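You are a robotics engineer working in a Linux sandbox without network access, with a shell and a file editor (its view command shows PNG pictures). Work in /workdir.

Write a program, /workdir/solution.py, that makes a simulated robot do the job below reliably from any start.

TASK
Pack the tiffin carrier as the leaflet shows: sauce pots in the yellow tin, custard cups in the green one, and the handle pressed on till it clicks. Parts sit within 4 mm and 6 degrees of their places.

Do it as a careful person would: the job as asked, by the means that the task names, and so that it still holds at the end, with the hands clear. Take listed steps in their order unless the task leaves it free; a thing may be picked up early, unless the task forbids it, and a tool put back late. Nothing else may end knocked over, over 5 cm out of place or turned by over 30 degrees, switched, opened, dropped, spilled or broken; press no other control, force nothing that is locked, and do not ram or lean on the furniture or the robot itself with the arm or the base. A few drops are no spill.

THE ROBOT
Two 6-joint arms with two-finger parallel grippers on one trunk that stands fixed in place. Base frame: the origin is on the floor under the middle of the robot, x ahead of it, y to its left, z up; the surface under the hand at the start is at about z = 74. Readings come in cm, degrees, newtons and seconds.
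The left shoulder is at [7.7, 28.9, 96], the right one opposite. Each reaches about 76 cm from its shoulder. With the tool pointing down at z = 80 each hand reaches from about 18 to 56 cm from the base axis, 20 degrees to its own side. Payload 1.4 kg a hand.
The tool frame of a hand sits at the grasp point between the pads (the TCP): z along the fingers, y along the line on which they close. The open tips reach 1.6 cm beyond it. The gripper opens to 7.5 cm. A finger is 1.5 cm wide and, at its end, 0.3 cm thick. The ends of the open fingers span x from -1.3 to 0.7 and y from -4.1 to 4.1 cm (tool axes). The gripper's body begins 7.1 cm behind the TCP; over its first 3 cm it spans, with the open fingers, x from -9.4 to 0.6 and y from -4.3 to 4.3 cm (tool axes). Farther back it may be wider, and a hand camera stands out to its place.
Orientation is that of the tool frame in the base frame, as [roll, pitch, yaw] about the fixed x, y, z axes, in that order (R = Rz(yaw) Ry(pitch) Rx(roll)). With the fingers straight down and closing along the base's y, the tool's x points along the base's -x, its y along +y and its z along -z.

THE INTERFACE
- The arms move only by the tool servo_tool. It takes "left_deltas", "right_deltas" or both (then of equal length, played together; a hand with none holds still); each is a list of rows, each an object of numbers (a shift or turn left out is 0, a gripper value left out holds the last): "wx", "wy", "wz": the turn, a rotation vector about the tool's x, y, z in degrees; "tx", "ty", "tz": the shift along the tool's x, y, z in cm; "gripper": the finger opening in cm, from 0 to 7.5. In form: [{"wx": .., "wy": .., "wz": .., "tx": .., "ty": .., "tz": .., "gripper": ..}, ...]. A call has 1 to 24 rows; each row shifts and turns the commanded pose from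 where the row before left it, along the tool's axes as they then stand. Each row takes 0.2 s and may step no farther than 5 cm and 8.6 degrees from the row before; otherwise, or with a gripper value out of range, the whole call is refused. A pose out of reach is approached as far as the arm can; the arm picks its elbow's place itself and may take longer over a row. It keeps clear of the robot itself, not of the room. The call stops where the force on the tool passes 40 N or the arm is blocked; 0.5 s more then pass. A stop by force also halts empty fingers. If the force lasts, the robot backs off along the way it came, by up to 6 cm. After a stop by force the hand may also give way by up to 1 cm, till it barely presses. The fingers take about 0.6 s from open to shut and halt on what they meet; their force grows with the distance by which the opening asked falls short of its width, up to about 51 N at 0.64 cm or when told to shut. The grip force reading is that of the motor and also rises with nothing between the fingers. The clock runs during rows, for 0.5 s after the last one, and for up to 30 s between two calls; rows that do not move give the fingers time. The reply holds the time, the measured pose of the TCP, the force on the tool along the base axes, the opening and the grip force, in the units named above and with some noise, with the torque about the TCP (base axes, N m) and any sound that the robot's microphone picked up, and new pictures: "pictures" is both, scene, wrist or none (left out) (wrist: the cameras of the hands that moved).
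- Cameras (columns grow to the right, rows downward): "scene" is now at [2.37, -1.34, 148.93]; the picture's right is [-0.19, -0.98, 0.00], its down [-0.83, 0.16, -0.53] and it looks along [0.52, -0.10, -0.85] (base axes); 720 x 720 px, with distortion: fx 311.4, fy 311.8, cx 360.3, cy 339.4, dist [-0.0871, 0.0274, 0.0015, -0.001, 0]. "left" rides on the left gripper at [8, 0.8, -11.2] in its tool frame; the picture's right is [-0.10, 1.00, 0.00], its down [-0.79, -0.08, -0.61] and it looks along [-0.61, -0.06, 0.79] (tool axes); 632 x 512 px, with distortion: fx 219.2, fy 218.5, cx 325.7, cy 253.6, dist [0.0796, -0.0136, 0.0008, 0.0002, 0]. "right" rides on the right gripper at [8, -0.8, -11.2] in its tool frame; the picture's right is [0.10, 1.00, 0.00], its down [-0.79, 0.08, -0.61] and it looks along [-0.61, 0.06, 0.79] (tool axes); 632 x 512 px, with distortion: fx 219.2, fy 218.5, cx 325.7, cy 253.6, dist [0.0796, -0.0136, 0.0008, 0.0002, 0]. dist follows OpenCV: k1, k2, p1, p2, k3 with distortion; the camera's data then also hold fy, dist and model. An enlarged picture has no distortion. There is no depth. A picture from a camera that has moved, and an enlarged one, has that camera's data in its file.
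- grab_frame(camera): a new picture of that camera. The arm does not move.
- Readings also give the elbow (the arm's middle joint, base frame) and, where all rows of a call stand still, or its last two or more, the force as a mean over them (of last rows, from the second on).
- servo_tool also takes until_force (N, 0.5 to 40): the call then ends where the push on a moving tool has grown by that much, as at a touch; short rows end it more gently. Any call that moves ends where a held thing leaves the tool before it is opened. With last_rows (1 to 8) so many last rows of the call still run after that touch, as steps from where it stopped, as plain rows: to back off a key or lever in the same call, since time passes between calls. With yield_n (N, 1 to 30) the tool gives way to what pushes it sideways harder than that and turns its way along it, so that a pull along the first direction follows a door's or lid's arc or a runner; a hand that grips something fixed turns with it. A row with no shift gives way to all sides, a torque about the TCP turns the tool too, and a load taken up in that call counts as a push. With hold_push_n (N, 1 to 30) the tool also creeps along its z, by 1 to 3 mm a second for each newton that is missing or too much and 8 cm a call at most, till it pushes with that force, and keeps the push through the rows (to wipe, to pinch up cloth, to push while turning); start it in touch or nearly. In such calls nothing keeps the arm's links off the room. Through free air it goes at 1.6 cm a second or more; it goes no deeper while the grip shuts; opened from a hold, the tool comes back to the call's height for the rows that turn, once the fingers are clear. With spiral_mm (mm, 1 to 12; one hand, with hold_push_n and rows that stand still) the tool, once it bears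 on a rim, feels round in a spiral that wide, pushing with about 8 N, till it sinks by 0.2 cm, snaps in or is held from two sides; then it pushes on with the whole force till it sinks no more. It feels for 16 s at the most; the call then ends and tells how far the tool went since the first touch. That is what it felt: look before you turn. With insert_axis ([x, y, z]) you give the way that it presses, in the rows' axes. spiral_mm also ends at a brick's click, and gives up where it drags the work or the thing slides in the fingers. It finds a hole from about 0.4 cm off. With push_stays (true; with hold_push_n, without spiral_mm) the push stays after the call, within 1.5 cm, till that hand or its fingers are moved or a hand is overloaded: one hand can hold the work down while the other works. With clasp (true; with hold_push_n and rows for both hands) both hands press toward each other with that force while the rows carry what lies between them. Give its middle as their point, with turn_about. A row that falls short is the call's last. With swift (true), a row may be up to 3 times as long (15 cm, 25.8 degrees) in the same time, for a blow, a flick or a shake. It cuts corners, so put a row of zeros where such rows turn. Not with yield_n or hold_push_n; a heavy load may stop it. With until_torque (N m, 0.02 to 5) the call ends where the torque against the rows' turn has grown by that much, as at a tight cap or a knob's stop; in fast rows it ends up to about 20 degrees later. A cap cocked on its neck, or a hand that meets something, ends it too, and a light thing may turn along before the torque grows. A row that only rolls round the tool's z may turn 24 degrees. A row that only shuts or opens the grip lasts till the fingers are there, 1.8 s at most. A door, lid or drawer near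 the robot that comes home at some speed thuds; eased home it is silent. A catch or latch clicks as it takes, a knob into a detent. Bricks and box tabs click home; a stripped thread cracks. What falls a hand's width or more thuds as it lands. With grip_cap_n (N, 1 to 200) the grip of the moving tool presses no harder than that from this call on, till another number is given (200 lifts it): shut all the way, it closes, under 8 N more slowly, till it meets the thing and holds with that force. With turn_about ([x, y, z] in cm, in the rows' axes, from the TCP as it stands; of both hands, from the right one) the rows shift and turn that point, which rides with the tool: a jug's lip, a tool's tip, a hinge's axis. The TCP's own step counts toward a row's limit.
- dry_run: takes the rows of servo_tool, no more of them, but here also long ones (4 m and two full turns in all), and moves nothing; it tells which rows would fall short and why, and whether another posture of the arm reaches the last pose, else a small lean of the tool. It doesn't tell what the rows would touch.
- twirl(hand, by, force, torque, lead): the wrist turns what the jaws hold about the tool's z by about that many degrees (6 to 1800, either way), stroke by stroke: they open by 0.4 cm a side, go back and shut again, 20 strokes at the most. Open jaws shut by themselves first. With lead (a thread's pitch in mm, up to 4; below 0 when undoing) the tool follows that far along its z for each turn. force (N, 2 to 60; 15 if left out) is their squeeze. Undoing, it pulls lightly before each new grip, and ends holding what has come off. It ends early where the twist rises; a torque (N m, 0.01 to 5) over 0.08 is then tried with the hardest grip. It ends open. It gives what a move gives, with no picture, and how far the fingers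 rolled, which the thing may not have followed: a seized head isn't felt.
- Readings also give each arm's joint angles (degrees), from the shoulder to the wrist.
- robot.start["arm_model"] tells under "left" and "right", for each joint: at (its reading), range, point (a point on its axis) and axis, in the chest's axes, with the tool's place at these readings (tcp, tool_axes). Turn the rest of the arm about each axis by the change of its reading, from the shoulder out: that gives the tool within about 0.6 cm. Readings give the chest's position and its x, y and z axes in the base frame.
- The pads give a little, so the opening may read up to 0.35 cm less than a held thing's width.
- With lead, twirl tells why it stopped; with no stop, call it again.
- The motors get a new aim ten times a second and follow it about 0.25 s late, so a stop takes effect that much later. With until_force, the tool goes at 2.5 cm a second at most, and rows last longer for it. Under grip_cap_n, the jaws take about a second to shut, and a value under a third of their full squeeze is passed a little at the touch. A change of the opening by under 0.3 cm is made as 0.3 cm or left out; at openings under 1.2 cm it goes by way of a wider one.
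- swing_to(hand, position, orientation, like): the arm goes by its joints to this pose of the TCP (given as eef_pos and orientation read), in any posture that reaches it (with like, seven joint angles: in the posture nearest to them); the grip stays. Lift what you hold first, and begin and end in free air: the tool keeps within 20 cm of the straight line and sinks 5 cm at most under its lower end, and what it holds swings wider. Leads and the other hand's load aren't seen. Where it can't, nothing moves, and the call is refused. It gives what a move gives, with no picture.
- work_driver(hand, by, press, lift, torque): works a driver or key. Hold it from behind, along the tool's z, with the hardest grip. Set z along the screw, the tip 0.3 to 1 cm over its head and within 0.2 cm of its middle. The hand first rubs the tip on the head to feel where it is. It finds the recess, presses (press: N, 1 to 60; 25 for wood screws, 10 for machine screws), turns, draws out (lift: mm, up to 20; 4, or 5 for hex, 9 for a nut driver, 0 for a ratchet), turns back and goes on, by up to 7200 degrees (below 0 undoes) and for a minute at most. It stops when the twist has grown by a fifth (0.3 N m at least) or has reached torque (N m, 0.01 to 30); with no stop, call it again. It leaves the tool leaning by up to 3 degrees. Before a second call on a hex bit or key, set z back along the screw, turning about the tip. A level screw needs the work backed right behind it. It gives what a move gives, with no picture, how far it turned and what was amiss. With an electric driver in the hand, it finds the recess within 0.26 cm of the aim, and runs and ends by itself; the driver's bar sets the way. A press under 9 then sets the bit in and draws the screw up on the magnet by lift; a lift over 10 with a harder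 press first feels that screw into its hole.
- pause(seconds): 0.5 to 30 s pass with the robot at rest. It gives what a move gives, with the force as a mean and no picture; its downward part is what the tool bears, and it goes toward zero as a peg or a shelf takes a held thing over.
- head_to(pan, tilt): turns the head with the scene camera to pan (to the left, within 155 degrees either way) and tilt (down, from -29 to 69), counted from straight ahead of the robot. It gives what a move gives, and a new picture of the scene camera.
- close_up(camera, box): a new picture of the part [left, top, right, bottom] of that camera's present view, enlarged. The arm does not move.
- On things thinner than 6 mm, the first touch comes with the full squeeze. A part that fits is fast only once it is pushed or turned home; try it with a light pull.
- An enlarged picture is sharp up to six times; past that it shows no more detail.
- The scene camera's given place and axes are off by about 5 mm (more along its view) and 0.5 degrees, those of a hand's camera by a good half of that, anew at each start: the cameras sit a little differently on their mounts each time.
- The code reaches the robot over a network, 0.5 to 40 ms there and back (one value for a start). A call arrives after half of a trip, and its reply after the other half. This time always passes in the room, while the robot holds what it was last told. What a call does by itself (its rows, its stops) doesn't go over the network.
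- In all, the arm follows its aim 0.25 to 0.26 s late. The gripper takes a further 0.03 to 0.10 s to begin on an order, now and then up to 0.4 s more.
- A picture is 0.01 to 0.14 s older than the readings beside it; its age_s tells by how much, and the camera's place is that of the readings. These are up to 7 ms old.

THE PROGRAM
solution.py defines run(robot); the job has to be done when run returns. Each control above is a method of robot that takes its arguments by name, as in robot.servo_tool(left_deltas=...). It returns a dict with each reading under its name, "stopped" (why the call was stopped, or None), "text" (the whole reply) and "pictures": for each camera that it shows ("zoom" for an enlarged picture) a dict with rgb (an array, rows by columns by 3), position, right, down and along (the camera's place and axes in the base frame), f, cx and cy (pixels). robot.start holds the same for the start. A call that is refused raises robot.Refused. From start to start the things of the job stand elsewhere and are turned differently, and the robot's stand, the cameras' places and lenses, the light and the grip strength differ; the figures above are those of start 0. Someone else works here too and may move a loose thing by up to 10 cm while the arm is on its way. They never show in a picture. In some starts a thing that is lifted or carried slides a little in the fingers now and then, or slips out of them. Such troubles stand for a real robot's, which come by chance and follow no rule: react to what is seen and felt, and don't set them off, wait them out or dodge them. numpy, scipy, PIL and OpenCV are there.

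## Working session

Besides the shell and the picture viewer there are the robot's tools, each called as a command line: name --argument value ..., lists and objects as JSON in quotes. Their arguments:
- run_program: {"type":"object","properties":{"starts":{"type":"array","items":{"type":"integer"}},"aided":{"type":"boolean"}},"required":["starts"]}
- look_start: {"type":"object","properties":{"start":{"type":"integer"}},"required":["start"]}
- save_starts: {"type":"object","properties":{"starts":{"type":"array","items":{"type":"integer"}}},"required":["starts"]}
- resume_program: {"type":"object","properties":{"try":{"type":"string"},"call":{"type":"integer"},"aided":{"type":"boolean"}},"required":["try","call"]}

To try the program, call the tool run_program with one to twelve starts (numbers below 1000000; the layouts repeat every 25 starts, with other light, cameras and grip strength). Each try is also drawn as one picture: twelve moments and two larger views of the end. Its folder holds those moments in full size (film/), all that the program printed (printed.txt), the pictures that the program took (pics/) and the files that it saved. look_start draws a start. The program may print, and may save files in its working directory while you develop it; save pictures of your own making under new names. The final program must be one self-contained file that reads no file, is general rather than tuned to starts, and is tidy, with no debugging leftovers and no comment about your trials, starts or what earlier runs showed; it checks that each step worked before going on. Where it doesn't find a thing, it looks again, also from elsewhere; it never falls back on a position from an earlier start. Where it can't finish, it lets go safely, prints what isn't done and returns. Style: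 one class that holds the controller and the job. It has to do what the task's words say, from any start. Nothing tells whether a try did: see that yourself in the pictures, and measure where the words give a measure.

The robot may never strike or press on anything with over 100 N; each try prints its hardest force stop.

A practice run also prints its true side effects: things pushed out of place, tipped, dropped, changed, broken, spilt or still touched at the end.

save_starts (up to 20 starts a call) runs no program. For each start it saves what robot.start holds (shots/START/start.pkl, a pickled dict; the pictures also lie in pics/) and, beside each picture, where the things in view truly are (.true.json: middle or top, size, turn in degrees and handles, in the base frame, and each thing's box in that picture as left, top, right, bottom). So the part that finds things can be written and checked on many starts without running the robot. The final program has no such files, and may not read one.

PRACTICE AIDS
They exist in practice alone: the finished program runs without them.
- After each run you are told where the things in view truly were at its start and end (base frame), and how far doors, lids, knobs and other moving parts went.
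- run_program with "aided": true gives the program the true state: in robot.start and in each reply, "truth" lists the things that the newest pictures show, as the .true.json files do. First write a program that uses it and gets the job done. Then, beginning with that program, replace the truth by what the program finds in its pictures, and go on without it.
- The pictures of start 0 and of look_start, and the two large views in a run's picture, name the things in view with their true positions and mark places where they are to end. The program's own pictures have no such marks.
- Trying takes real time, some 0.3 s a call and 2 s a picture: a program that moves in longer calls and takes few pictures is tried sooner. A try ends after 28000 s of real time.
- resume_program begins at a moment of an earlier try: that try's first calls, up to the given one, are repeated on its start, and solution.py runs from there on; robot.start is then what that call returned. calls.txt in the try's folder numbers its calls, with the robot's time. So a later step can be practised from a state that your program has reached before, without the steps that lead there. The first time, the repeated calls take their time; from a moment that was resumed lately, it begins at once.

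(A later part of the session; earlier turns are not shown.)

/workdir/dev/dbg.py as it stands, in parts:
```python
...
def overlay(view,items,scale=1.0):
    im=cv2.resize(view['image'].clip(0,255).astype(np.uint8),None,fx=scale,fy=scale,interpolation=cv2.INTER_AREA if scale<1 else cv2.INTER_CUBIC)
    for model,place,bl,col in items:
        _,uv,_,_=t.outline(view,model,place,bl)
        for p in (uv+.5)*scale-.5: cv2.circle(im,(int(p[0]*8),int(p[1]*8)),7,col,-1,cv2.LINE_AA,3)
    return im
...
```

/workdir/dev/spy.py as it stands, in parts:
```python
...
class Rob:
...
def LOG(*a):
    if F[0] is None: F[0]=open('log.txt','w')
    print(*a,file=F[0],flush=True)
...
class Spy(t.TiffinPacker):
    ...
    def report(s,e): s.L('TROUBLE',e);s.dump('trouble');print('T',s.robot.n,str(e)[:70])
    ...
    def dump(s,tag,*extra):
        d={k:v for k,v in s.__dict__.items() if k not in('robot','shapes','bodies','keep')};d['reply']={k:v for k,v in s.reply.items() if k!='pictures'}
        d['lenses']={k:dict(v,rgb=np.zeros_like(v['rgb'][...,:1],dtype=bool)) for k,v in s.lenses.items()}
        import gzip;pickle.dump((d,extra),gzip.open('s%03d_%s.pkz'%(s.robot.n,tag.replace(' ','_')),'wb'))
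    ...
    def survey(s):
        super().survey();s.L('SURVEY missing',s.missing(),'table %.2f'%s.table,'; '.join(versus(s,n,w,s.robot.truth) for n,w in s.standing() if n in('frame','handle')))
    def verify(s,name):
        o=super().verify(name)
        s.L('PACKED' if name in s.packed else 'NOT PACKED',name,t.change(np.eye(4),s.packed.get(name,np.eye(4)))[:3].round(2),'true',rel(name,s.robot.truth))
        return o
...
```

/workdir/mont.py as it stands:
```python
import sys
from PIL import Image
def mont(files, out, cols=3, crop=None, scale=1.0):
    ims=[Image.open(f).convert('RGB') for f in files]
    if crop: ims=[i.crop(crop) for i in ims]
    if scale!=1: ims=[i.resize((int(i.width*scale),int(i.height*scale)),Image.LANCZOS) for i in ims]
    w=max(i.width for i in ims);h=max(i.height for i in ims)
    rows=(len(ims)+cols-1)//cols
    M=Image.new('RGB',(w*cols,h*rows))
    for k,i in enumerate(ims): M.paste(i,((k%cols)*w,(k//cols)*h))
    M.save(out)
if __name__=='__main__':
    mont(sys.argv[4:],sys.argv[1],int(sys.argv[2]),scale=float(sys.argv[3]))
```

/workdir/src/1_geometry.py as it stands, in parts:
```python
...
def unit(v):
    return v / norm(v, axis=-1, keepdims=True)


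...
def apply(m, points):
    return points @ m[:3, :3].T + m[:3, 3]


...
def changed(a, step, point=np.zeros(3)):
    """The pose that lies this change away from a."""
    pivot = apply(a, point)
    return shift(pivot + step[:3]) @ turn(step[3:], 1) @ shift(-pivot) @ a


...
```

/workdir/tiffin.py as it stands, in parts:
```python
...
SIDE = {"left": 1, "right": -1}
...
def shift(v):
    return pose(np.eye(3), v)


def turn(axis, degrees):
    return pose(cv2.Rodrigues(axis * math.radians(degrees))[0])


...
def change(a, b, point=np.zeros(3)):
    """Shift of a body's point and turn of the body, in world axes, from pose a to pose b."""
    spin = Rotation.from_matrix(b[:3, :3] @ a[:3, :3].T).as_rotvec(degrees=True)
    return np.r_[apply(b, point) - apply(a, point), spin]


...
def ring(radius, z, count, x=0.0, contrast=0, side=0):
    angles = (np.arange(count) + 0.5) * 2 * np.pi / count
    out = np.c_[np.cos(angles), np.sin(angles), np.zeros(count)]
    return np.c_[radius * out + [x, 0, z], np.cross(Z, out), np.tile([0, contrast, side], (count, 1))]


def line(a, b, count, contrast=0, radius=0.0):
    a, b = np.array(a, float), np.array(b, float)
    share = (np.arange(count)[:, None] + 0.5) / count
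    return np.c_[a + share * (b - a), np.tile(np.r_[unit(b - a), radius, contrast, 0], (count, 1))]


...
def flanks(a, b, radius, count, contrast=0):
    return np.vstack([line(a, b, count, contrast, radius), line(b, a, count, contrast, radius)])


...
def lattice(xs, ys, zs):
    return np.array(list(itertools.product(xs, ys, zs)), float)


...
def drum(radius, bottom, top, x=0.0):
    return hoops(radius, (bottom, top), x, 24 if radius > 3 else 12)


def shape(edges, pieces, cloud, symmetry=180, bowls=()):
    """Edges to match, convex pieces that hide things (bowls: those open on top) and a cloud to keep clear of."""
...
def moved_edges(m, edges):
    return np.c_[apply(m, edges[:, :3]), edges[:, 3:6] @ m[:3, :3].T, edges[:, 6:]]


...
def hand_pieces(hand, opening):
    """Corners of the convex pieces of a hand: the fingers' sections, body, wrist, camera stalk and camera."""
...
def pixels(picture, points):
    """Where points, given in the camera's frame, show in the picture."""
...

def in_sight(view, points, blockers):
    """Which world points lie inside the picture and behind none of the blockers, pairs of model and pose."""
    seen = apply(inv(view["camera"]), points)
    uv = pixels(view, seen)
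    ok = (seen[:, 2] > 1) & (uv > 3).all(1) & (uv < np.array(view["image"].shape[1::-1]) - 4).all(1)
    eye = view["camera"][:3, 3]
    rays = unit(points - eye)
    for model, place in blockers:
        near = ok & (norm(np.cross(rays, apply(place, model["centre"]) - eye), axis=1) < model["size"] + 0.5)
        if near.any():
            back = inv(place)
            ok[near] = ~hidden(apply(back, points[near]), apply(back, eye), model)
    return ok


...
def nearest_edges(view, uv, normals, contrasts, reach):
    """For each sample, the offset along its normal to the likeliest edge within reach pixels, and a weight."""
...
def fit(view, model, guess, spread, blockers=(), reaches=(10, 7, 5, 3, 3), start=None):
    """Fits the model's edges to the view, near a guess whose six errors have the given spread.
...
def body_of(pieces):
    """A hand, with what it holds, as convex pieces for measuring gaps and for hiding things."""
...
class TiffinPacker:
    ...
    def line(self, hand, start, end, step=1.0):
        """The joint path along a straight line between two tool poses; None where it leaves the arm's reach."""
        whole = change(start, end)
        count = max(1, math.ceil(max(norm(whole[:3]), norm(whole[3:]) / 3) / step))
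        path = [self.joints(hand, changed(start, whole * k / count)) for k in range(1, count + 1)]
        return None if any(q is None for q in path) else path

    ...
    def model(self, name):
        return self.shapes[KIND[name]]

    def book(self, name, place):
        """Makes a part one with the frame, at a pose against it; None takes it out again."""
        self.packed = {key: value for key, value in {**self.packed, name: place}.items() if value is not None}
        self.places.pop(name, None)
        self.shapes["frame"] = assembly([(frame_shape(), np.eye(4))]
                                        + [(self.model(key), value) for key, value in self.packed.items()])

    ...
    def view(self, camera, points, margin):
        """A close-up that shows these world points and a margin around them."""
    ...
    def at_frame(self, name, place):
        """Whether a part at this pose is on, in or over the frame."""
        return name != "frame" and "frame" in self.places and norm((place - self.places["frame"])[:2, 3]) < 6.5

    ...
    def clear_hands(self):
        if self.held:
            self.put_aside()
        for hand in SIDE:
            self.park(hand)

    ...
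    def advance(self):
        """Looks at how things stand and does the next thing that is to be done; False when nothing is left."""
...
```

View /workdir/start0/pics/000_scene.png

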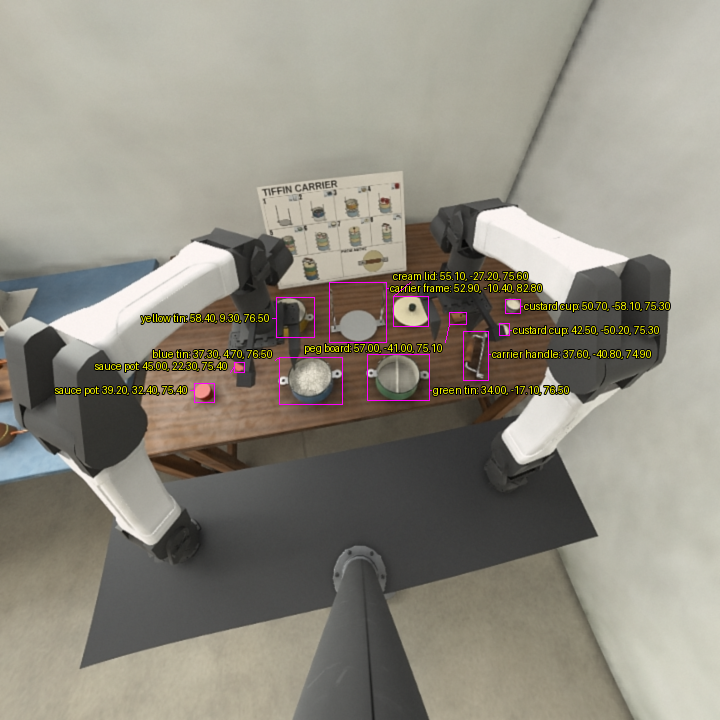

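```bash
cd /workdir; sed -n '/PLAN handle/,$p' runs/019_start4/log.txt | grep -v "  err " | head -90 | cut -c1-200; ls pics runs | head -60
```

```text
472   555s PLAN handle right grasp [-0.5  1.1  5. ] lean 34 direct [ 45.6 -10.6  90.8] yaw -64 cost 7.2 4.5s
475   568s   travel right [ 59.1 -39.   81.1] rest [ 0.4  0.4 -0.4 -0.5 -0.2  0. ] q [ -7.  49.  75.  27. 107.  34.]
476   568s   fit#228 hand handle q0.64 d [ 0.22  0.27  0.45 -0.71 -1.88  0.1 ] 
477   569s   settle 1 from [ 0.47  0.7  -1.91 -1.2  -1.16  0.18] to [-0.09 -0.07 -0.06  0.05 -0.11  0.  ] fr [1.  1.2 0.7 1.  1.2 1.2]
478   569s   fit#229 hand handle q0.57 d [ 0.18 -0.08 -0.05  0.43 -0.8   0.16] 
479   571s   straight rest [-0.1   0.09  0.01 -0.02  0.52 -0.09] open 3.2 grip 0.2
480   571s   fit#230 hand handle q0.51 d [-0.05 -0.31 -0.07  0.3  -0.36 -0.17] 
481   572s   settle 1 from [-0.1   0.09 -0.39 -0.02  0.52 -0.09] to [-0.04  0.01 -0.17 -0.29  0.38 -0.04] fr [1.  1.2 0.7 1.  1.2 1.3]
483   575s   straight rest [ 0.57 -0.09  0.95 -0.24 -1.48  0.11] open 1.87 grip 53.1
484   575s   fit#231 hand handle q0.54 d [ 0.12 -0.06 -0.14  0.5   0.8   0.65] 
484   575s   fit#232 hand handle q0.54 d [ 0.14 -0.08 -0.15  0.49  0.76  0.65] 
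486   585s   travel right [ 44.7 -11.8  97.9] rest [ 0.1  0.  -0.2  0.3 -0.5  0. ] q [ 15.   3. 150. -52.  47. -92.]
487   585s   fit#233 scene frame q0.61 d [-0.01  0.    0.02  0.05  0.18  0.08]  [-0.2 -0.5  0. ] 0
488   585s   fit#234 hand handle q0.43 d [ 0.16  0.12 -0.08 -0.38  0.47 -1.18] 
488   585s   fit#235 hand handle q0.44 d [ 0.16 -0.04  0.04  0.77 -2.18  0.14] 
488   585s TROUBLE the handle does not lie in the fingers as it should
489   587s   straight rest [ 0.16  0.02 -0.39 -0.37  0.93 -0.03] open 1.87 grip 53.0
490   587s   fit#236 hand handle q0.46 d [ 0.04  0.04 -0.03 -0.29  1.16  0.2 ] 
490   587s   fit#237 hand handle q0.45 d [ 0.1   0.1  -0.08 -0.72  2.41  0.33] 
492   595s   travel right [46.2  8.2 82. ] rest [ 0.2  0.2  0.2 -0.6  0.1 -0. ] q [ 61.  66.  91. -53. 148. -71.]
493   595s   fit#238 hand handle q0.50 d [ 0.03 -0.1   0.04 -1.35 -2.37 -0.53] 
493   595s   fit#239 hand handle q0.53 d [ 0.05 -0.08  0.03 -1.46 -2.65 -0.49] 
495   598s   settle 2 from [ 0.3   0.22 -1.95  0.82  2.78  0.47] to [-0.04 -0.13 -0.1  -0.41  0.35 -0.32] fr [1.  1.2 0.7 1.  1.3 1.3]
496   599s   straight rest [ 0.   -0.04 -0.13  0.11  0.21  0.44] open 1.87 grip 52.6
498   603s   straight rest [-0.3  -0.11 -0.33 -0.63  0.11  0.23] open 3.17 grip 0.0
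500   613s   travel right [ 20.9 -45.3 107. ] rest [-0.2  0.  -0.5  0.7  0.4 -0.4] q [-45. -14.  93.  82.  90.  -0.]
502   613s SURVEY missing [] table 73.94 frame [-0.2 -0.5  0. ] 0; handle [-0.3 -0.7  0.1] 0
502   613s PLAN handle right grasp [-0.4  0.6  5.8] lean 32 direct [ 45.7 -10.6  90.9] yaw -64 cost 1.0 0.4s
504   622s   travel right [44.2  7.9 84. ] rest [-0.   0.4 -0.4 -0.   0.   0.5] q [ 53.  56.  57.  43. 113. -15.]
505   622s   fit#240 hand handle q0.54 d [ 0.31  0.18 -0.29 -1.27  0.66 -0.57] 
505   622s TROUBLE the handle is not where it was
507   631s   travel right [ 20.9 -45.3 107. ] rest [-0.2  0.1 -0.5  1.1  1.1 -0.5] q [-45. -14.  93.  82.  90.  -0.]
509   631s SURVEY missing [] table 73.94 frame [-0.2 -0.5  0. ] 0; handle [-0.2 -0.4  0. ] -1
509   631s PLAN handle left grasp [-0.5 -0.5  5.7] lean 40 direct [ 45.7 -10.6  90.9] yaw -64 cost 1.6 0.4s
512   642s   travel left [47.5  9.1 83.6] rest [ 0.3  0.2  0.1  0.1 -0.1  0.7] q [  18.   30.  108.   21.   52. -102.]
513   642s   fit#241 hand handle q0.68 d [ 0.26 -0.15 -0.01  0.48 -0.54 -0.31] 
514   644s   settle 1 from [ 0.51  0.05 -1.9   0.32 -0.6   0.38] to [ 0.05  0.08 -0.05  0.17 -0.04  0.04] fr [1.  1.2 0.4 1.  1.  0.9]
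515   644s   fit#242 hand handle q0.57 d [-0.    0.06 -0.04  0.39  0.41 -0.05] 
516   645s   straight rest [ 0.06 -0.13 -0.09  0.08  0.01  0.12] open 3.22 grip 0.0
517   645s   fit#243 hand handle q0.62 d [ 0.05  0.26 -0.07 -0.1  -0.33  0.39] 
518   646s   settle 1 from [ 0.09  0.1  -0.57  0.11 -0.02  0.41] to [-0.09  0.03 -0.05 -0.45  0.57  0.23] fr [1.  1.2 0.4 1.  1.  0.9]
520   649s   straight rest [ 0.84 -0.27  1.   -0.86 -2.06  0.06] open 1.87 grip 52.5
521   649s   fit#244 hand handle q0.54 d [-0.02 -0.09  0.06  0.9   1.64 -0.42] 
521   649s   fit#245 hand handle q0.51 d [-0.08 -0.05  0.19 -0.49  1.63 -1.35] 
523   657s   travel left [ 44.9 -10.2  98.6] rest [ 0.2  0.4 -0.9  1.6  0.2  0.3] q [ 53.  42.  54.  45. 109. -26.]
524   657s   fit#246 scene frame q0.65 d [-0.07 -0.02  0.   -0.02  0.06 -0.06]  [-0.2 -0.5  0. ] 0
525   657s   fit#247 hand handle q0.57 d [ 0.01 -0.   -0.02  0.01  0.28  0.09] 
525   657s   fit#248 hand handle q0.42 d [-0.54  0.81  0.3  -0.3  -1.96  0.01] 
526   657s   fit#249 hand frame q0.39 d [ 0.18  0.06  0.4  -0.82  0.26  0.47] 
526   657s   fit#250 scene handle q0.32 d [-0.26 -0.2  -0.22  0.48 -0.64 -0.44]  [-0.5 -0.5  0.1] -0
527   659s   settle 1 from [ 0.13  0.43 -0.9   1.57 -0.01  0.15] to [-0.03  0.19 -0.18  0.12  0.12  0.19] fr [1.  1.2 0.4 1.  1.3 0.9]
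528   659s   fit#251 scene frame q0.66 d [-0.01 -0.    0.01  0.03  0.   -0.  ]  [-0.2 -0.6  0. ] 0
529   659s   fit#252 hand handle q0.56 d [ 0.01  0.04 -0.02  0.52 -0.18  0.27] 
529   659s   fit#253 hand handle q0.50 d [-0.22  0.21  0.26  3.67 -1.6   0.24] 
530   659s   fit#254 hand frame q0.43 d [ 0.06  0.17  0.69 -0.4   0.26  0.62] 
530   659s   fit#255 scene handle q0.41 d [-0.32 -0.39 -0.18  1.02 -0.11 -0.59]  [-0.5 -0.7  0.2] -0
531   659s   fit#256 scene frame q0.63 d [ 0.   -0.   -0.    0.01  0.    0.  ]  [-0.2 -0.6  0. ] 0
532   659s   fit#257 hand handle q0.57 d [ 0.04  0.   -0.11  0.88  0.45  0.34] 
532   659s   fit#258 hand handle q0.41 d [-0.06  0.11 -0.01  2.51  0.57  0.12] 
533   659s   fit#259 hand frame q0.44 d [ 0.05  0.1   0.72 -0.91  0.4   0.55] 
533   659s   fit#260 scene handle q0.38 d [-0.27 -0.29 -0.25  0.56 -0.82 -0.25]  [-0.4 -0.6  0. ] 0
539   666s   settle 6 from [-0.1   0.22 -0.74 -1.25 -0.14 -0.42] to [-0.03  0.16  0.07 -1.77 -0.76 -0.25] fr [1.  1.2 0.4 1.  1.2 1. ]
540   666s   fit#261 scene frame q0.63 d [ 0.   -0.   -0.01 -0.03 -0.01 -0.04]  [-0.2 -0.6  0. ] 0
541   666s   fit#262 hand handle q0.58 d [-0.03 -0.02  0.03 -0.43  0.15 -0.43] 
541   666s   fit#263 hand handle q0.53 d [ 0.03  0.05 -0.1   1.59  0.24  0.37] 
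542   666s   fit#264 hand frame q0.38 d [ 0.16  0.17  0.64 -0.16  0.43  0.55] 
542   666s   fit#265 scene handle q0.38 d [-0.3  -0.23 -0.3   0.57 -0.23  0.04]  [-0.5 -0.5  0.1] 0
543   668s   straight rest [ 0.1  -0.07 -0.21 -0.55 -0.35  0.02] open 1.87 grip 53.4
545   671s   straight rest [ 0.08 -0.16  0.22 -0.   -0.   -0.  ] open 3.17 grip 0.0
547   679s   travel left [ 21.2  44.9 107.6] rest [-0.2 -0.4 -0.7 -1.4  0.5  0.5] q [-45. -14.  92.  82.  91.  -1.]
549   679s SURVEY missing [] table 73.94 frame [-0.2 -0.5  0. ] 0; handle [-0.3 -0.5  0.6] -1
550   679s   fit#266 scene frame q0.60 d [-0.05 -0.02 -0.   -0.05  0.03 -0.07]  [-0.2 -0.5 -0. ] 0
550   679s   fit#267 scene handle q0.52 d [-0.49  0.07 -0.08  0.13  1.83  0.6 ]  [-0.6 -0.5  0.4] -0
550   679s NOT PACKED handle [0. 0. 0.] true [([-0.09, 0.04, 19.3], 0)]
550   679s PLAN handle right grasp [-0.2  0.5  5.7] lean 28 direct [ 45.7 -10.6  90.8] yaw -64 cost 0.5 0.4s
552   688s   travel right [ 44.9 -10.8 100.5] rest [ 0.1  0.2  0.3  0.8 -0.5  0.4] q [ 33.  11.  92.  47.  91. -83.]
553   688s   fit#268 hand handle q0.56 d [ 0.16 -0.54 -0.68 -0.54  0.96 -0.23] 
555   691s   settle 2 from [ 0.38 -0.25 -2.33  0.14  0.21  0.03] to [-0.12 -0.1  -0.12 -0.71  0.09  0.16] fr [1.  1.2 0.7 1.  1.3 1.3]
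556   691s   fit#269 hand handle q0.62 d [ 0.08 -0.06 -0.23 -0.99 -0.19 -0.39] 
557   692s   straight rest [ 0.01  0.08 -0.05  0.26  0.   -0.08] open 3.17 grip 0.0
558   692s   fit#270 hand handle q0.58 d [-0.04  0.21  0.01 -0.62 -0.19  0.07] 
559   693s   settle 1 from [-0.03  0.28 -0.41  0.07 -0.14  0.1 ] to [-0.03  0.02  0.14 -0.19 -0.95 -0.42] fr [1.  1.2 0.7 1.  1.3 1.3]
561   696s   straight rest [ 0.25  0.17  0.67  0.51 -0.75 -0.14] open 1.9 grip 53.3
562   696s   fit#271 hand handle q0.60 d [-0.1  -0.12 -0.02 -0.7   0.5   0.49] 
563   698s   travel right [ 45.4 -10.8  98.4] rest [-0.1  0.2 -0.6  0.1 -0.1  1. ] q [ 33.  13.  96.  41.  92. -83.]
564   698s   fit#272 scene frame q0.66 d [-0.02 -0.    0.02  0.05  0.04  0.02]  [-0.2 -0.5  0. ] 0
565   698s   fit#273 hand handle q0.56 d [ 0.1   0.03 -0.18  1.09  0.95  0.12] 
565   698s   fit#274 hand handle q0.52 d [ 0.   -0.    0.02 -0.05  0.1  -0.1 ] 
566   698s   fit#275 hand frame q0.51 d [-0.39  0.26 -0.17  0.47  0.61  0.21] 
566   698s   fit#276 scene handle q0.61 d [ 0.04 -0.17 -0.02  0.31 -0.52 -0.22]  [-0.7 -0.7  0.1] 1
pics:

runs:
001_start0
003_start0
004_start0
005_start0
006_start0
007_start0
007_start3
007_start5
008_start0
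008_start2
009_start2
010_start5
011_start1
011_start10
011_start2
011_start3
011_start4
011_start7
012_start4
013_start4
014_start4
015_start4
016_start4
017_start4
018_start1
018_start4
018_start7
019_start1
019_start4
019_start7
```

```bash
cd /workdir; python3 mont.py /tmp/m.png 3 0.8 runs/019_start4/f229.jpg runs/019_start4/f234.jpg runs/019_start4/f262.jpg runs/019_start4/f264.jpg runs/019_start4/f265.jpg runs/019_start4/f267.jpg; ls runs/019_start4/pics | tail -5; ls runs/019_start4/pics | wc -l
```

```text
676_zoom.png
677_zoom.json
677_zoom.png
680_zoom.json
680_zoom.png
566
```

View /tmp/m.png

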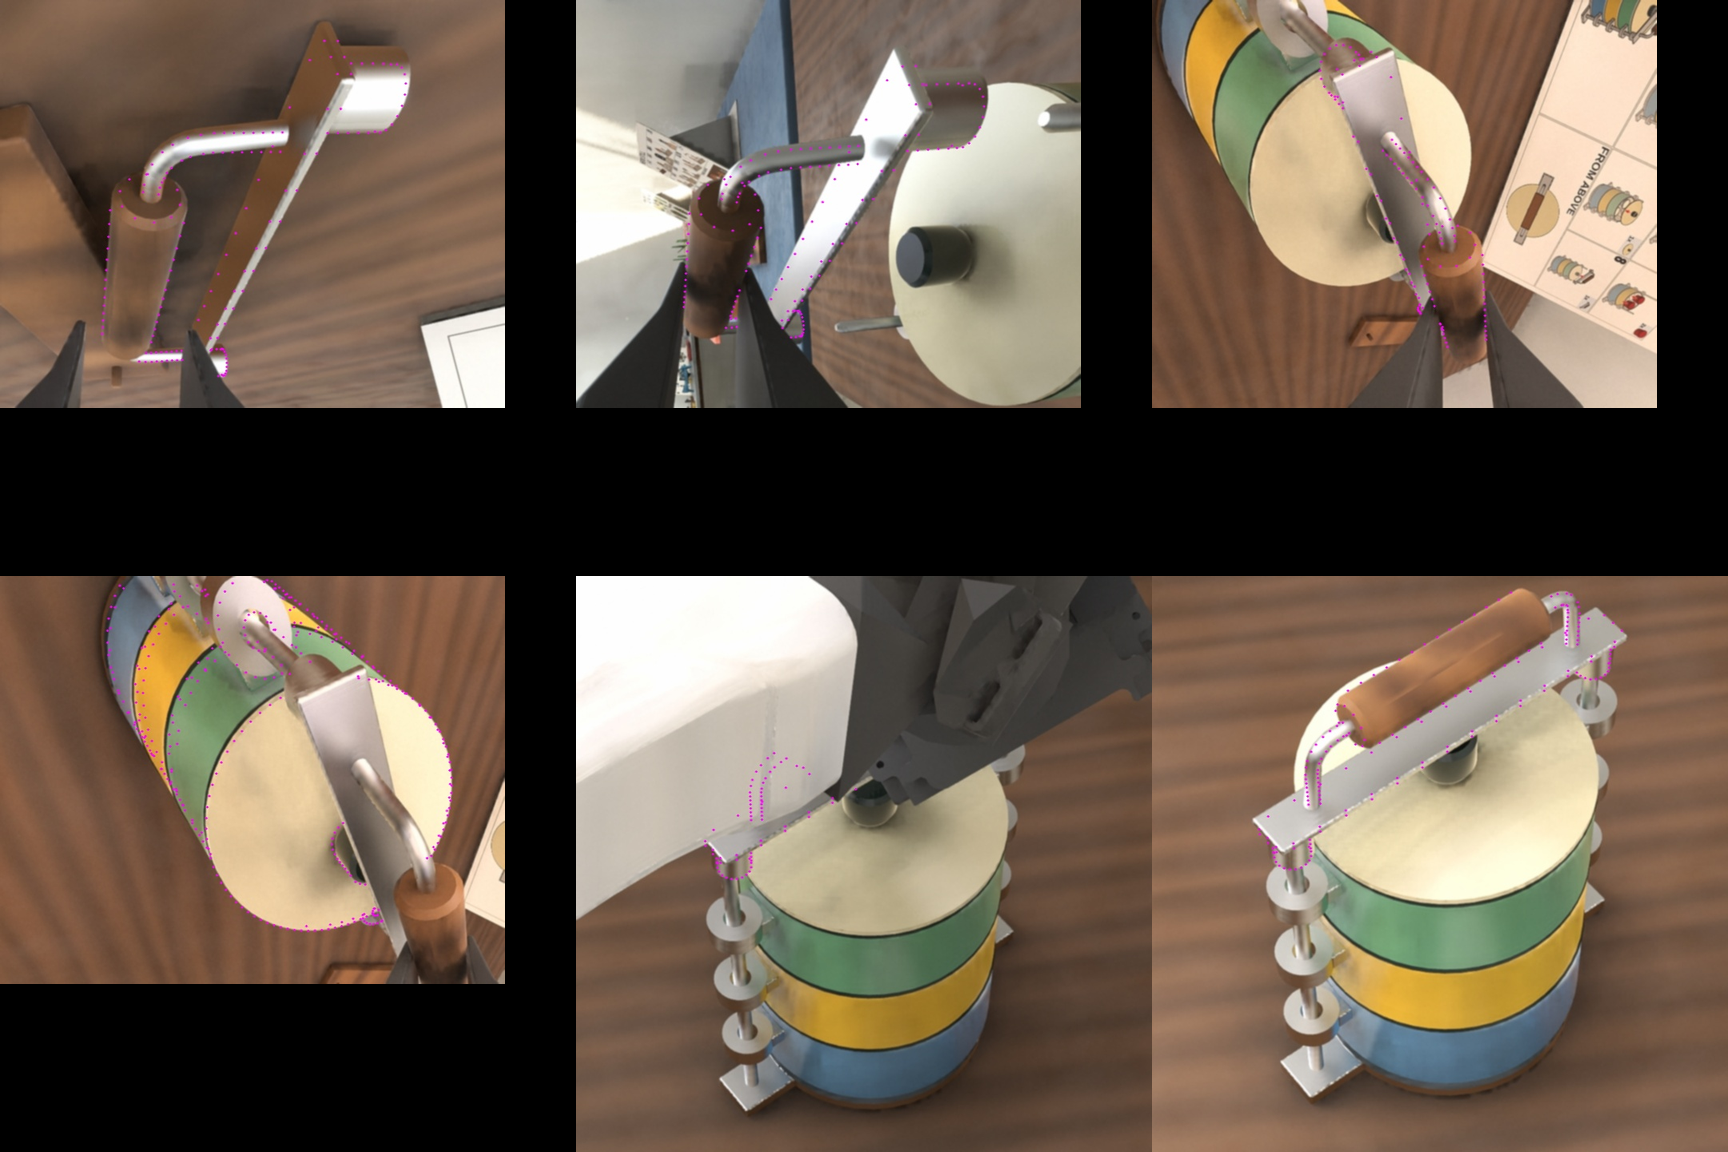

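```bash
cd /workdir; head -5 runs/019_start4/calls.txt | cut -c1-200; sed -n '470,480p' runs/019_start4/calls.txt | cut -c1-160; ls runs/019_start4/pics | sed -n '380,460p' | grep png | tr '\n' ' '; ls runs/019_start4/*.pkz | tr '\n' ' '; ls dev; cat dev/c2.py | head -60
```

```text
1 1.1 s head_to
2 4.5 s servo_tool
3 8.0 s servo_tool
4 8.0 s close_up
5 8.0 s close_up
470 555.3 s close_up
471 555.3 s close_up
472 555.4 s close_up
473 561.2 s servo_tool
474 566.6 s servo_tool
475 567.9 s servo_tool
476 567.9 s close_up
477 569.1 s servo_tool
478 569.1 s close_up
479 570.6 s servo_tool
480 570.6 s close_up
469_zoom.png 470_zoom.png 471_zoom.png 477_zoom.png 478_zoom.png 479_zoom.png 484_zoom.png 486_zoom.png 488_zoom.png 493_zoom.png 496_zoom.png 497_zoom.png 498_zoom.png 500_zoom.png 501_zoom.png 502_zoom.png 503_zoom.png 504_zoom.png 505_zoom.png 507_zoom.png 508_zoom.png 509_zoom.png 516_zoom.png 517_zoom.png 518_zoom.png 522_zoom.png 524_zoom.png 526_zoom.png 530_zoom.png 534_zoom.png 535_zoom.png 537_zoom.png 540_zoom.png 548_zoom.png 549_zoom.png 553_zoom.png 556_zoom.png 557_zoom.png 561_zoom.png 563_zoom.png 565_zoom.png runs/019_start4/s011_frame.pkz runs/019_start4/s036_blue_tin.pkz runs/019_start4/s089_yellow_tin.pkz runs/019_start4/s131_first_pot.pkz runs/019_start4/s159_first_pot.pkz runs/019_start4/s200_second_pot.pkz runs/019_start4/s224_second_pot.pkz runs/019_start4/s265_green_tin.pkz runs/019_start4/s305_first_cup.pkz runs/019_start4/s344_first_cup.pkz runs/019_start4/s390_second_cup.pkz runs/019_start4/s435_lid.pkz runs/019_start4/s472_handle.pkz runs/019_start4/s488_trouble.pkz runs/019_start4/s502_handle.pkz runs/019_start4/s505_trouble.pkz runs/019_start4/s509_handle.pkz runs/019_start4/s550_handle.pkz runs/019_start4/s602_trouble.pkz runs/019_start4/s604_handle.pkz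 runs/019_start4/s607_trouble.pkz runs/019_start4/s611_handle.pkz runs/019_start4/s614_trouble.pkz runs/019_start4/s618_handle.pkz runs/019_start4/s621_trouble.pkz runs/019_start4/s625_handle.pkz runs/019_start4/s628_trouble.pkz __pycache__
base.py
c1.py
c2.py
c3.py
c4.py
dbg.py
id1.py
id2.py
kin0.py
m1.py
m2.py
spy.py
t1.py
t2.py
t3.py
t4.py
t5.py
v1.py
v2.py
v3.py
vis.py
import sys; sys.path.insert(0,'/workdir/dev')
from vis import *
def tin(p,div=True):
    e=[ring(p['ri'],p['zi'],bright=-1,n=90,side=-1),ring(p['rn'],5,bright=-1,n=90,side=1),ring(5.5,p['zo'],n=60,side=1),ring(p['rf'],4.95,n=60,side=-1),ring(p['rb'],p['zb'],n=60,side=1),flanks([0,0,.8],[0,0,4.4],p['rb'],10)]
    so=[solid(drum(5.3,0.5,4.85),True)]
    for s in (-1,1):
        e+=[ring(p['rl'],p['zl'],s*p['xl'],n=24),ring(p['rh'],p['zl'],s*p['xl'],bright=1,n=16),ring(p['rl'],p['zl0'],s*p['xl'],n=16,side=1)]
        so+=[solid(drum(1.1,p['zl0'],p['zl'],s*6.7))]
        if div: e+=[line([s*p['dt'],-4.9*s,p['dz']],[s*p['dt'],4.9*s,p['dz']],-1,20)]
    return dict(edges=np.vstack(e),solids=so)
par=dict(ri=5.2,zi=4.85,rn=5.2,zo=4.85,rf=5.45,rb=5.42,zb=.6,rl=1.0,zl=4.2,zl0=3.3,xl=6.8,rh=.42,dt=.15,dz=3.35)
logs=[pickle.load(open(f'runs/008_start{s}/log.pkl','rb')) for s in (0,2)]
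obs=[]
for log in logs:
  for tag,g,r,pic,qc in log:
    W=T(RZ(g['yaw']),g['centre'][:2]+[74]);M=inv(cam_pose(pic))@W
    M,q=fit1(pic,M,tin(par),shift=90,sig=(2,2,2,3,3,3),reaches=(20,14,12,8,6,4,3,3));obs.append([pic,M,tag,W,r,q])
sub=[o for o in obs if o[2][0]!='J'][::2]
par=calib(tin,par,['ri','zi','rn','zo','rf','rb','zb','rl','zl','zl0','rh','dz','dt','xl'],sub,7)
for pic,M,tag,W,r,q in obs:
    M,q=fit1(pic,M,tin(par),reaches=(8,6,4,3,3,3))
    R=pose_of(r,'right');true=W@inv(M)@inv(cam_pose(pic))@R
    print('%-10s'%tag,'%.2f'%q,'dq',ik(true,'right',False)-ik(R,'right',False),'d',diff(R,true))
```

```bash
cd /workdir; cat > dev/resume.py <<'EOF'
"""Resume harness: Spy with the state of an earlier try."""
from spy import *
import gzip
def load(robot,f,cls=Spy):
    class R:
        start=pickle.load(open('/workdir/shots/4/start.pkl','rb'));Refused=robot.Refused
    p=cls(R);d,extra=pickle.load(gzip.open(f));p.__dict__.update(d)
    p.robot=Rob(robot);p.robot.n=int(os.path.basename(f)[1:4]);p.k=0
    p.reply=dict(p.reply,**{k:v for k,v in robot.start.items()})
    p.book('handle',p.packed.get('handle'))if 'handle' not in p.places else (lambda h:(p.book('handle',None),p.places.__setitem__('handle',h)))(p.places['handle'])
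    return p
def go(robot,f,fn,cls=Spy):
    p=load(robot,f,cls)
    try: fn(p)
    except Exception: LOG(traceback.format_exc());print(traceback.format_exc()[-400:])
    pickle.dump(p.keep,open('moves.pkl','wb'))
EOF
cat > solution.py <<'EOF'
import sys; sys.path.insert(0,'/workdir/dev')
from resume import *
def job(p):
    p.KEEP=1
    for i in range(3):
        try:
            p.advance()
        except RuntimeError as e: p.report(e)
        if 'handle' in p.places and p.at_frame('handle',p.places['handle']): break
    p.clear_hands();p.survey();p.verify('handle');p.dump('end')
def run(robot): go(robot,'/workdir/runs/019_start4/s472_handle.pkz',job)
EOF
cat dev/vis.py | sed -n '/^def calib/,/^def /p' | head -40
```

```text
def calib(make,par,free,obs,rounds=4,sig=0.15):
    """obs: list of [pic, M]; refines the free dimensions and the poses together."""
    from scipy.optimize import least_squares
    par=dict(par)
    for rd in range(rounds):
        sh=make(par);hits=[]
        for o in obs:
            pic,M=o[:2];e,ok=visible(pic,M,sh);c,uv,n=trace(pic,M,e)
            off,w=edge_hits(pic,uv,n,e[:,7],5 if rd<rounds-2 else 3);hits.append((uv+off[:,None]*n,n,np.sqrt(w)*ok))
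        p0=np.array([par[k] for k in free])
        def res(x):
            sh=make({**par,**dict(zip(free,x))});out=[(x[:len(free)]-p0)/sig]
            for i,(o,(h,n,w)) in enumerate(zip(obs,hits)):
                y=x[len(free)+6*i:][:6];M=o[1]@T(rv(y[3:]),y[:3])
                e=all_edges(sh,inv(M)[:3,3]);out+=[w*((pixels(o[0],apply(M,e[:,:3]))-h)*n).sum(1),y*[1,1,1,20,20,20]]
            return np.concatenate(out)
        r=least_squares(res,np.r_[p0,np.zeros(6*len(obs))],loss='cauchy',f_scale=0.7,x_scale='jac',max_nfev=12)
        par.update(zip(free,r.x))
        for i,o in enumerate(obs):
            y=r.x[len(free)+6*i:][:6];o[1]=o[1]@T(rv(y[3:]),y[:3])
    print({k:round(float(v),3) for k,v in par.items()})
    return par
def describe(W): 
```

resume_program --try "019_start4" --call 472 --aided true

```text
start 4: the program ran to its end; ended at 659 s after 70 calls; force stops 0; side effects: none; picture: runs/020_start4/film.png
truly, at the start (base frame, cm): carrier frame middle [46.9, -10.3, 82.8], turned -89.0 degrees; blue tin middle [37.0, 9.6, 76.5], turned 168.0 degrees; yellow tin middle [31.2, -10.1, 76.5], turned 78.0 degrees; green tin middle [39.0, -29.0, 76.5], turned -90.0 degrees; sauce pot middle [54.9, 8.6, 75.4], turned -6.0 degrees; sauce pot middle [51.4, 20.6, 75.4], turned -91.0 degrees; custard cup middle [33.6, -42.6, 75.3], turned 132.0 degrees; custard cup middle [35.3, -50.8, 75.3], turned -77.0 degrees; cream lid middle [62.8, -10.5, 75.6], turned -23.0 degrees; carrier handle middle [61.2, -37.5, 75.7], turned -45.0 degrees; peg board middle [60.8, -43.3, 75.1], turned -114.0 degrees
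truly, at the end (base frame, cm): carrier frame middle [45.8, -10.1, 82.8], turned -64.0 degrees; blue tin middle [45.9, -10.1, 77.3], turned 116.0 degrees; yellow tin middle [45.9, -10.1, 81.8], turned 116.0 degrees; green tin middle [45.9, -10.1, 86.3], turned -64.0 degrees; sauce pot middle [47.1, -12.7, 81.4], turned 5.0 degrees; cream lid middle [45.9, -10.1, 89.7], turned -27.0 degrees; carrier handle middle [45.8, -10.1, 93.3], turned 116.0 degrees
T 490 the handle does not lie in the fingers as it should
```

```bash
cd /workdir; grep "fit#" runs/020_start4/log.txt | cut -c1-110 | head -60; cat > dev/bundle.py <<'EOF'
from dbg import *
from scipy.optimize import least_squares
def loadfit(f):
    v,name,guess,o,bl,truth=pickle.load(open(f,'rb'));v['image']=v['image'].astype(np.float32)
    return dict(view=v,name=name,place=o[0],q=o[1],bl=[p for _,p in bl],truth=truth,guess=guess,f=f)
def rawpts(view,model,place):
    edges=model['edges'];tangents,radii=edges[:,3:6],edges[:,6:7]
    to_eye=t.apply(t.inv(place),view['camera'][:3,3])-edges[:,:3]
    across=to_eye-tangents*(to_eye*tangents).sum(1,keepdims=True)
    share=np.clip(radii/t.norm(across,axis=1,keepdims=True),0,1);across=t.unit(across)
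    pts=t.apply(place,edges[:,:3]+radii*(share*across+np.sqrt(1-share**2)*np.cross(tangents,across)))
    return pts,edges[:,8]*(np.cross(tangents,t.Z)*to_eye).sum(1)>=0
def proj(view,pts): return t.pixels(view,t.apply(t.inv(view['camera']),pts))
def hits(o,model,reach):
    v,place=o['view'],o['place'];pts,ok=rawpts(v,model,place)
    ok[ok]=t.in_sight(v,pts[ok],[(model,place)]+o.get('blockers',[]))
    uv=proj(v,pts);n=t.unit(proj(v,pts+0.01*model['edges'][:,3:6]@place[:3,:3].T)-uv+1e-9)[:,::-1]*[-1,1]
    off,w=t.nearest_edges(v,uv,n,model['edges'][:,7],reach)
    return uv+off[:,None]*n,n,w*ok,off,ok
def bundle(make,par,free,obs,reaches=(9,7,5,4,3),sig=0.2):
    par=dict(par);P0=np.array([par[k] for k in free])
    for reach in reaches:
        m=make(par);H=[hits(o,m,reach) for o in obs];p0=np.array([par[k] for k in free]);c=m['centre']
        def one(m,o,h,y): return np.sqrt(h[2])*((proj(o['view'],rawpts(o['view'],m,t.changed(o['place'],y,c))[0])-h[0])*h[1]).sum(1)
        nf=len(free);x=np.r_[p0,np.zeros(6*len(obs))]
        ms=[make({**par,k:par[k]+.01}) for k in free]
        R=[one(m,o,h,np.zeros(6)) for o,h in zip(obs,H)]
        J=np.zeros((sum(map(len,R)),len(x)));r0=np.concatenate(R);a=0
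        for i,(o,h,r) in enumerate(zip(obs,H,R)):
            for k in range(nf): J[a:a+len(r),k]=(one(ms[k],o,h,np.zeros(6))-r)/.01
            for k in range(6): J[a:a+len(r),nf+6*i+k]=(one(m,o,h,np.eye(6)[k]*.01)-r)/.01
            a+=len(r)
        d=np.zeros(len(x));pr=np.diag(np.r_[np.full(nf,1/sig**2),np.tile([1,1,1,.05,.05,.05],len(obs))]);pull=np.r_[(P0-p0)/sig**2,np.zeros(6*len(obs))]
        for s in (reach/2,reach/4,reach/5,reach/5):
            w=1/(1+((r0+J@d)/s)**2)**2;d=np.linalg.solve(J.T@(w[:,None]*J)+pr,-J.T@(w*r0)+pull)
        par.update(zip(free,p0+d[:nf]))
        for i,o in enumerate(obs): o['place']=t.changed(o['place'],d[nf+6*i:][:6],c)
    print({k:round(float(v),3) for k,v in par.items()})
    return par
EOF
```

```text
478   568s   fit#1 hand handle q0.64 d [ 0.32  0.23  0.44 -0.65 -2.06  0.07] 
480   569s   fit#2 hand handle q0.57 d [ 0.08 -0.09 -0.07  0.39 -0.7   0.19] 
482   570s   fit#3 hand handle q0.53 d [-0.09 -0.22 -0.05  0.2  -0.87 -0.24] 
486   574s   fit#4 hand handle q0.51 d [ 0.05 -0.   -0.11  0.54  0.24  0.3 ] 
486   574s   fit#5 hand handle q0.51 d [ 0.06 -0.01 -0.12  0.53  0.19  0.29] 
489   585s   fit#6 scene frame q0.62 d [-0.07 -0.02  0.01  0.04  0.03 -0.02]  [-0.2 -0.5  0. ] 0
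490   585s   fit#7 hand handle q0.42 d [ 0.16  0.18 -0.09 -0.19  0.14 -1.09] 
490   585s   fit#8 hand handle q0.42 d [ 0.24 -0.15  0.01  1.07 -2.92 -0.93] 
492   586s   fit#9 hand handle q0.45 d [ 0.05  0.07 -0.03 -0.32  1.02 -0.02] 
492   586s   fit#10 hand handle q0.43 d [ 0.19  0.19 -0.05  1.26 -1.91  0.56] 
495   595s   fit#11 hand handle q0.49 d [ 0.07 -0.06  0.02 -1.49 -2.06 -0.27] 
495   595s   fit#12 hand handle q0.49 d [-0.1  -0.18  0.07 -2.03 -3.   -0.87] 
508   624s   fit#13 hand handle q0.61 d [ 0.44  0.16 -0.12 -0.33  0.02 -0.25] 
511   626s   fit#14 hand handle q0.57 d [-0.09  0.05 -0.11  0.65 -0.14  0.39] 
513   627s   fit#15 hand handle q0.63 d [-0.07 -0.27 -0.05  0.35 -0.24  0.02] 
517   631s   fit#16 hand handle q0.60 d [ 0.01 -0.04 -0.04  0.96  1.5   0.16] 
517   631s   fit#17 hand handle q0.56 d [ 0.05  0.03 -0.09  2.91  0.78  0.38] 
520   639s   fit#18 scene frame q0.65 d [-0.07 -0.02 -0.   -0.    0.06 -0.06]  [-0.2 -0.5  0. ] 0
521   639s   fit#19 hand handle q0.55 d [-0.    0.   -0.    0.03 -0.05 -0.08] 
521   639s   fit#20 hand handle q0.48 d [-0.2   0.22  0.15  4.41 -0.79  0.43] 
522   639s   fit#21 hand frame q0.43 d [-0.02  0.16  0.46 -1.14  0.03  0.94] 
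522   639s   fit#22 scene handle q0.39 d [-0.37 -0.07 -0.29  0.48 -0.6  -0.6 ]  [-0.8 -0.3  0.1] -1
523   639s   fit#23 scene frame q0.65 d [-0.    0.    0.   -0.01 -0.    0.01]  [-0.2 -0.5  0. ] 0
524   639s   fit#24 hand handle q0.55 d [-0.01  0.01 -0.02  0.38  0.14  0.02] 
524   639s   fit#25 hand handle q0.49 d [-0.16  0.25  0.14  4.88 -1.27  1.03] 
525   639s   fit#26 hand frame q0.44 d [-0.01  0.15  0.45 -1.15  0.06  1.  ] 
525   639s   fit#27 scene handle q0.44 d [-0.11 -0.36 -0.12  0.83 -0.78  0.17]  [-0.5 -0.6  0.2] -1
532   646s   fit#28 scene frame q0.63 d [-0.02 -0.    0.01 -0.02 -0.   -0.01]  [-0.2 -0.5  0. ] 0
533   646s   fit#29 hand handle q0.59 d [ 0.08  0.04 -0.12  1.28  0.06  0.88] 
533   646s   fit#30 hand handle q0.57 d [ 0.08  0.05 -0.14  1.45  0.12  0.95] 
534   646s   fit#31 hand frame q0.42 d [ 0.16 -0.08  0.55 -1.66 -0.24  0.62] 
534   646s   fit#32 scene handle q0.33 d [-0.21 -0.17 -0.2   0.15 -0.74 -0.01]  [-0.5 -0.5  0.2] 1
542   659s   fit#33 scene frame q0.59 d [-0.05 -0.02 -0.   -0.06  0.03 -0.08]  [-0.2 -0.5 -0. ] 0
542   659s   fit#34 scene handle q0.58 d [-0.49  0.03 -0.09  0.19  1.96  0.26]  [-0.6 -0.4  0.3] 0
```

```bash
cd /workdir; cat > dev/h1.py <<'EOF'
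from bundle import *
from tiffin import *
def make(p):
    along = shift(Z * p['gz']) @ turn(Y, 90)
    edges = [flanks([-3.75, 0, p['gz']], [3.75, 0, p['gz']], p['gr'], 14)]
    L,w,u,o=p['L'],p['w'],p['u'],p['o']
    pieces = [lattice((-L, L), (-w, w), (u, o)), apply(along, drum(p['gr'] - 0.03, -p['gl'], p['gl']))]
    cloud = [lattice((-7.7,7.7),(-.7,.7),(0,5.8))]
    for s in (-1, 1):
        edges += [line([-L, s * w, z], [L, s * w, z], 14) for z in (u, o)]
        edges += [line([s * L, -w, z], [s * L, w, z], 3) for z in (u, o)]
        end = moved_edges(along, ring(p['ge'], s * p['gl'], 10))
        wx,b,gz=p['wx'],p['b'],p['gz']
        wire = np.array([[wx, 0, o+.1]]+[[wx-b+b*math.cos(a),0,gz-b+b*math.sin(a)] for a in np.radians([0,30,60,90])]+[[4.1, 0, gz]]) * [s, 1, 1]
        edges += [flanks(a, b, p['wr'], count, contrast=0) for a, b, count in zip(wire, wire[1:], (8, 2, 2, 2, 2))]
        edges += [end, ring(p['sr2'], p['sz'], 20, s * p['sx']), flanks([s * p['sx'], 0, 0.15], [s * p['sx'], 0, 1.3], p['sr'], 5)]
        pieces.append(drum(p['sr']-.03, p['sz']+.02, u, s * p['sx']))
    return shape(edges, pieces, cloud)
par=dict(L=7.7,w=.72,u=1.39,o=1.67,gz=4.8,gr=1.0,gl=4.05,ge=.79,wx=5.72,b=1.15,wr=.2,sr=.64,sr2=.64,sz=-.03,sx=6.8)
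fo=finger_outline
obs=[]
for k in (1,2,3,4,7,9,11,13,14,15,16,19,24,29,34):
    o=loadfit('runs/020_start4/f%03d.pkl'%k)
    if o['view']['camera'][2,3]<140:
        o['blockers']=[(body_of(hand_pieces(h,2.0 if k in(4,7,9,11,16,19,24,29) else 3.2)),p) for h,p in zip(SIDE,o['bl'][:2])]
    obs.append(o)
par=bundle(make,par,[k for k in par if k not in('sx','o')],obs,reaches=(12,9,9,7,7,5,4,3,3))
m=make(par);ims=[]
for o in obs:
    pl,q,_=fit(o['view'],m,o['place'],[1,1,1,5,5,5],o.get('blockers',[]),(5,3,3));print(o['f'][-8:],'%.2f %.2f'%(o['q'],q),change(o['guess'],pl,m['centre']).round(2))
    ims.append(overlay(o['view'],[(m,pl,o.get('blockers',[]),(255,0,255))],1.0))
for i,im in enumerate(ims): cv2.imwrite('/tmp/h%02d.png'%i,im[...,::-1])
EOF
python3 dev/h1.py; python3 mont.py /tmp/m.png 2 1.2 /tmp/h01.png /tmp/h04.png /tmp/h09.png /tmp/h14.png
```

```text
{'L': 7.635, 'w': 0.843, 'u': 1.371, 'o': 1.67, 'gz': 4.74, 'gr': 0.994, 'gl': 4.024, 'ge': 0.798, 'wx': 5.665, 'b': 1.088, 'wr': 0.274, 'sr': 0.793, 'sr2': 0.79, 'sz': -0.026, 'sx': 6.8}
f001.pkl 0.64 0.85 [ 0.3   0.19  0.37 -1.02 -1.44  0.11]
f002.pkl 0.57 0.84 [-0.04 -0.06 -0.11 -0.39 -0.38  0.01]
f003.pkl 0.53 0.80 [-0.14 -0.25 -0.1  -0.61 -0.03 -0.24]
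f004.pkl 0.51 0.75 [-0.04  0.   -0.18 -0.37  0.59  0.12]
f007.pkl 0.42 0.68 [ 0.16  0.05 -0.01  0.19 -0.26  0.01]
f009.pkl 0.45 0.69 [ 0.1  -0.03  0.05  0.59 -0.52  0.42]
f011.pkl 0.49 0.78 [-0.08 -0.09  0.08 -0.52 -0.8  -0.52]
f013.pkl 0.61 0.55 [ 0.57  0.28  0.   -1.72 -1.71 -0.31]
f014.pkl 0.57 0.69 [-0.02  0.03 -0.06 -0.35 -2.06  0.55]
f015.pkl 0.63 0.79 [-0.01 -0.29  0.02 -0.77 -2.15  0.15]
f016.pkl 0.60 0.78 [ 0.07 -0.07 -0.04  0.38 -0.28  0.23]
f019.pkl 0.55 0.74 [ 0.07  0.04  0.02  1.24 -1.67  0.17]
f024.pkl 0.55 0.77 [ 0.07  0.03 -0.01  1.29 -1.35  0.08]
f029.pkl 0.59 0.78 [ 0.09  0.02 -0.    0.94 -1.56  0.11]
f034.pkl 0.58 0.76 [-0.22 -0.   -0.31  0.23  0.43 -0.13]
```

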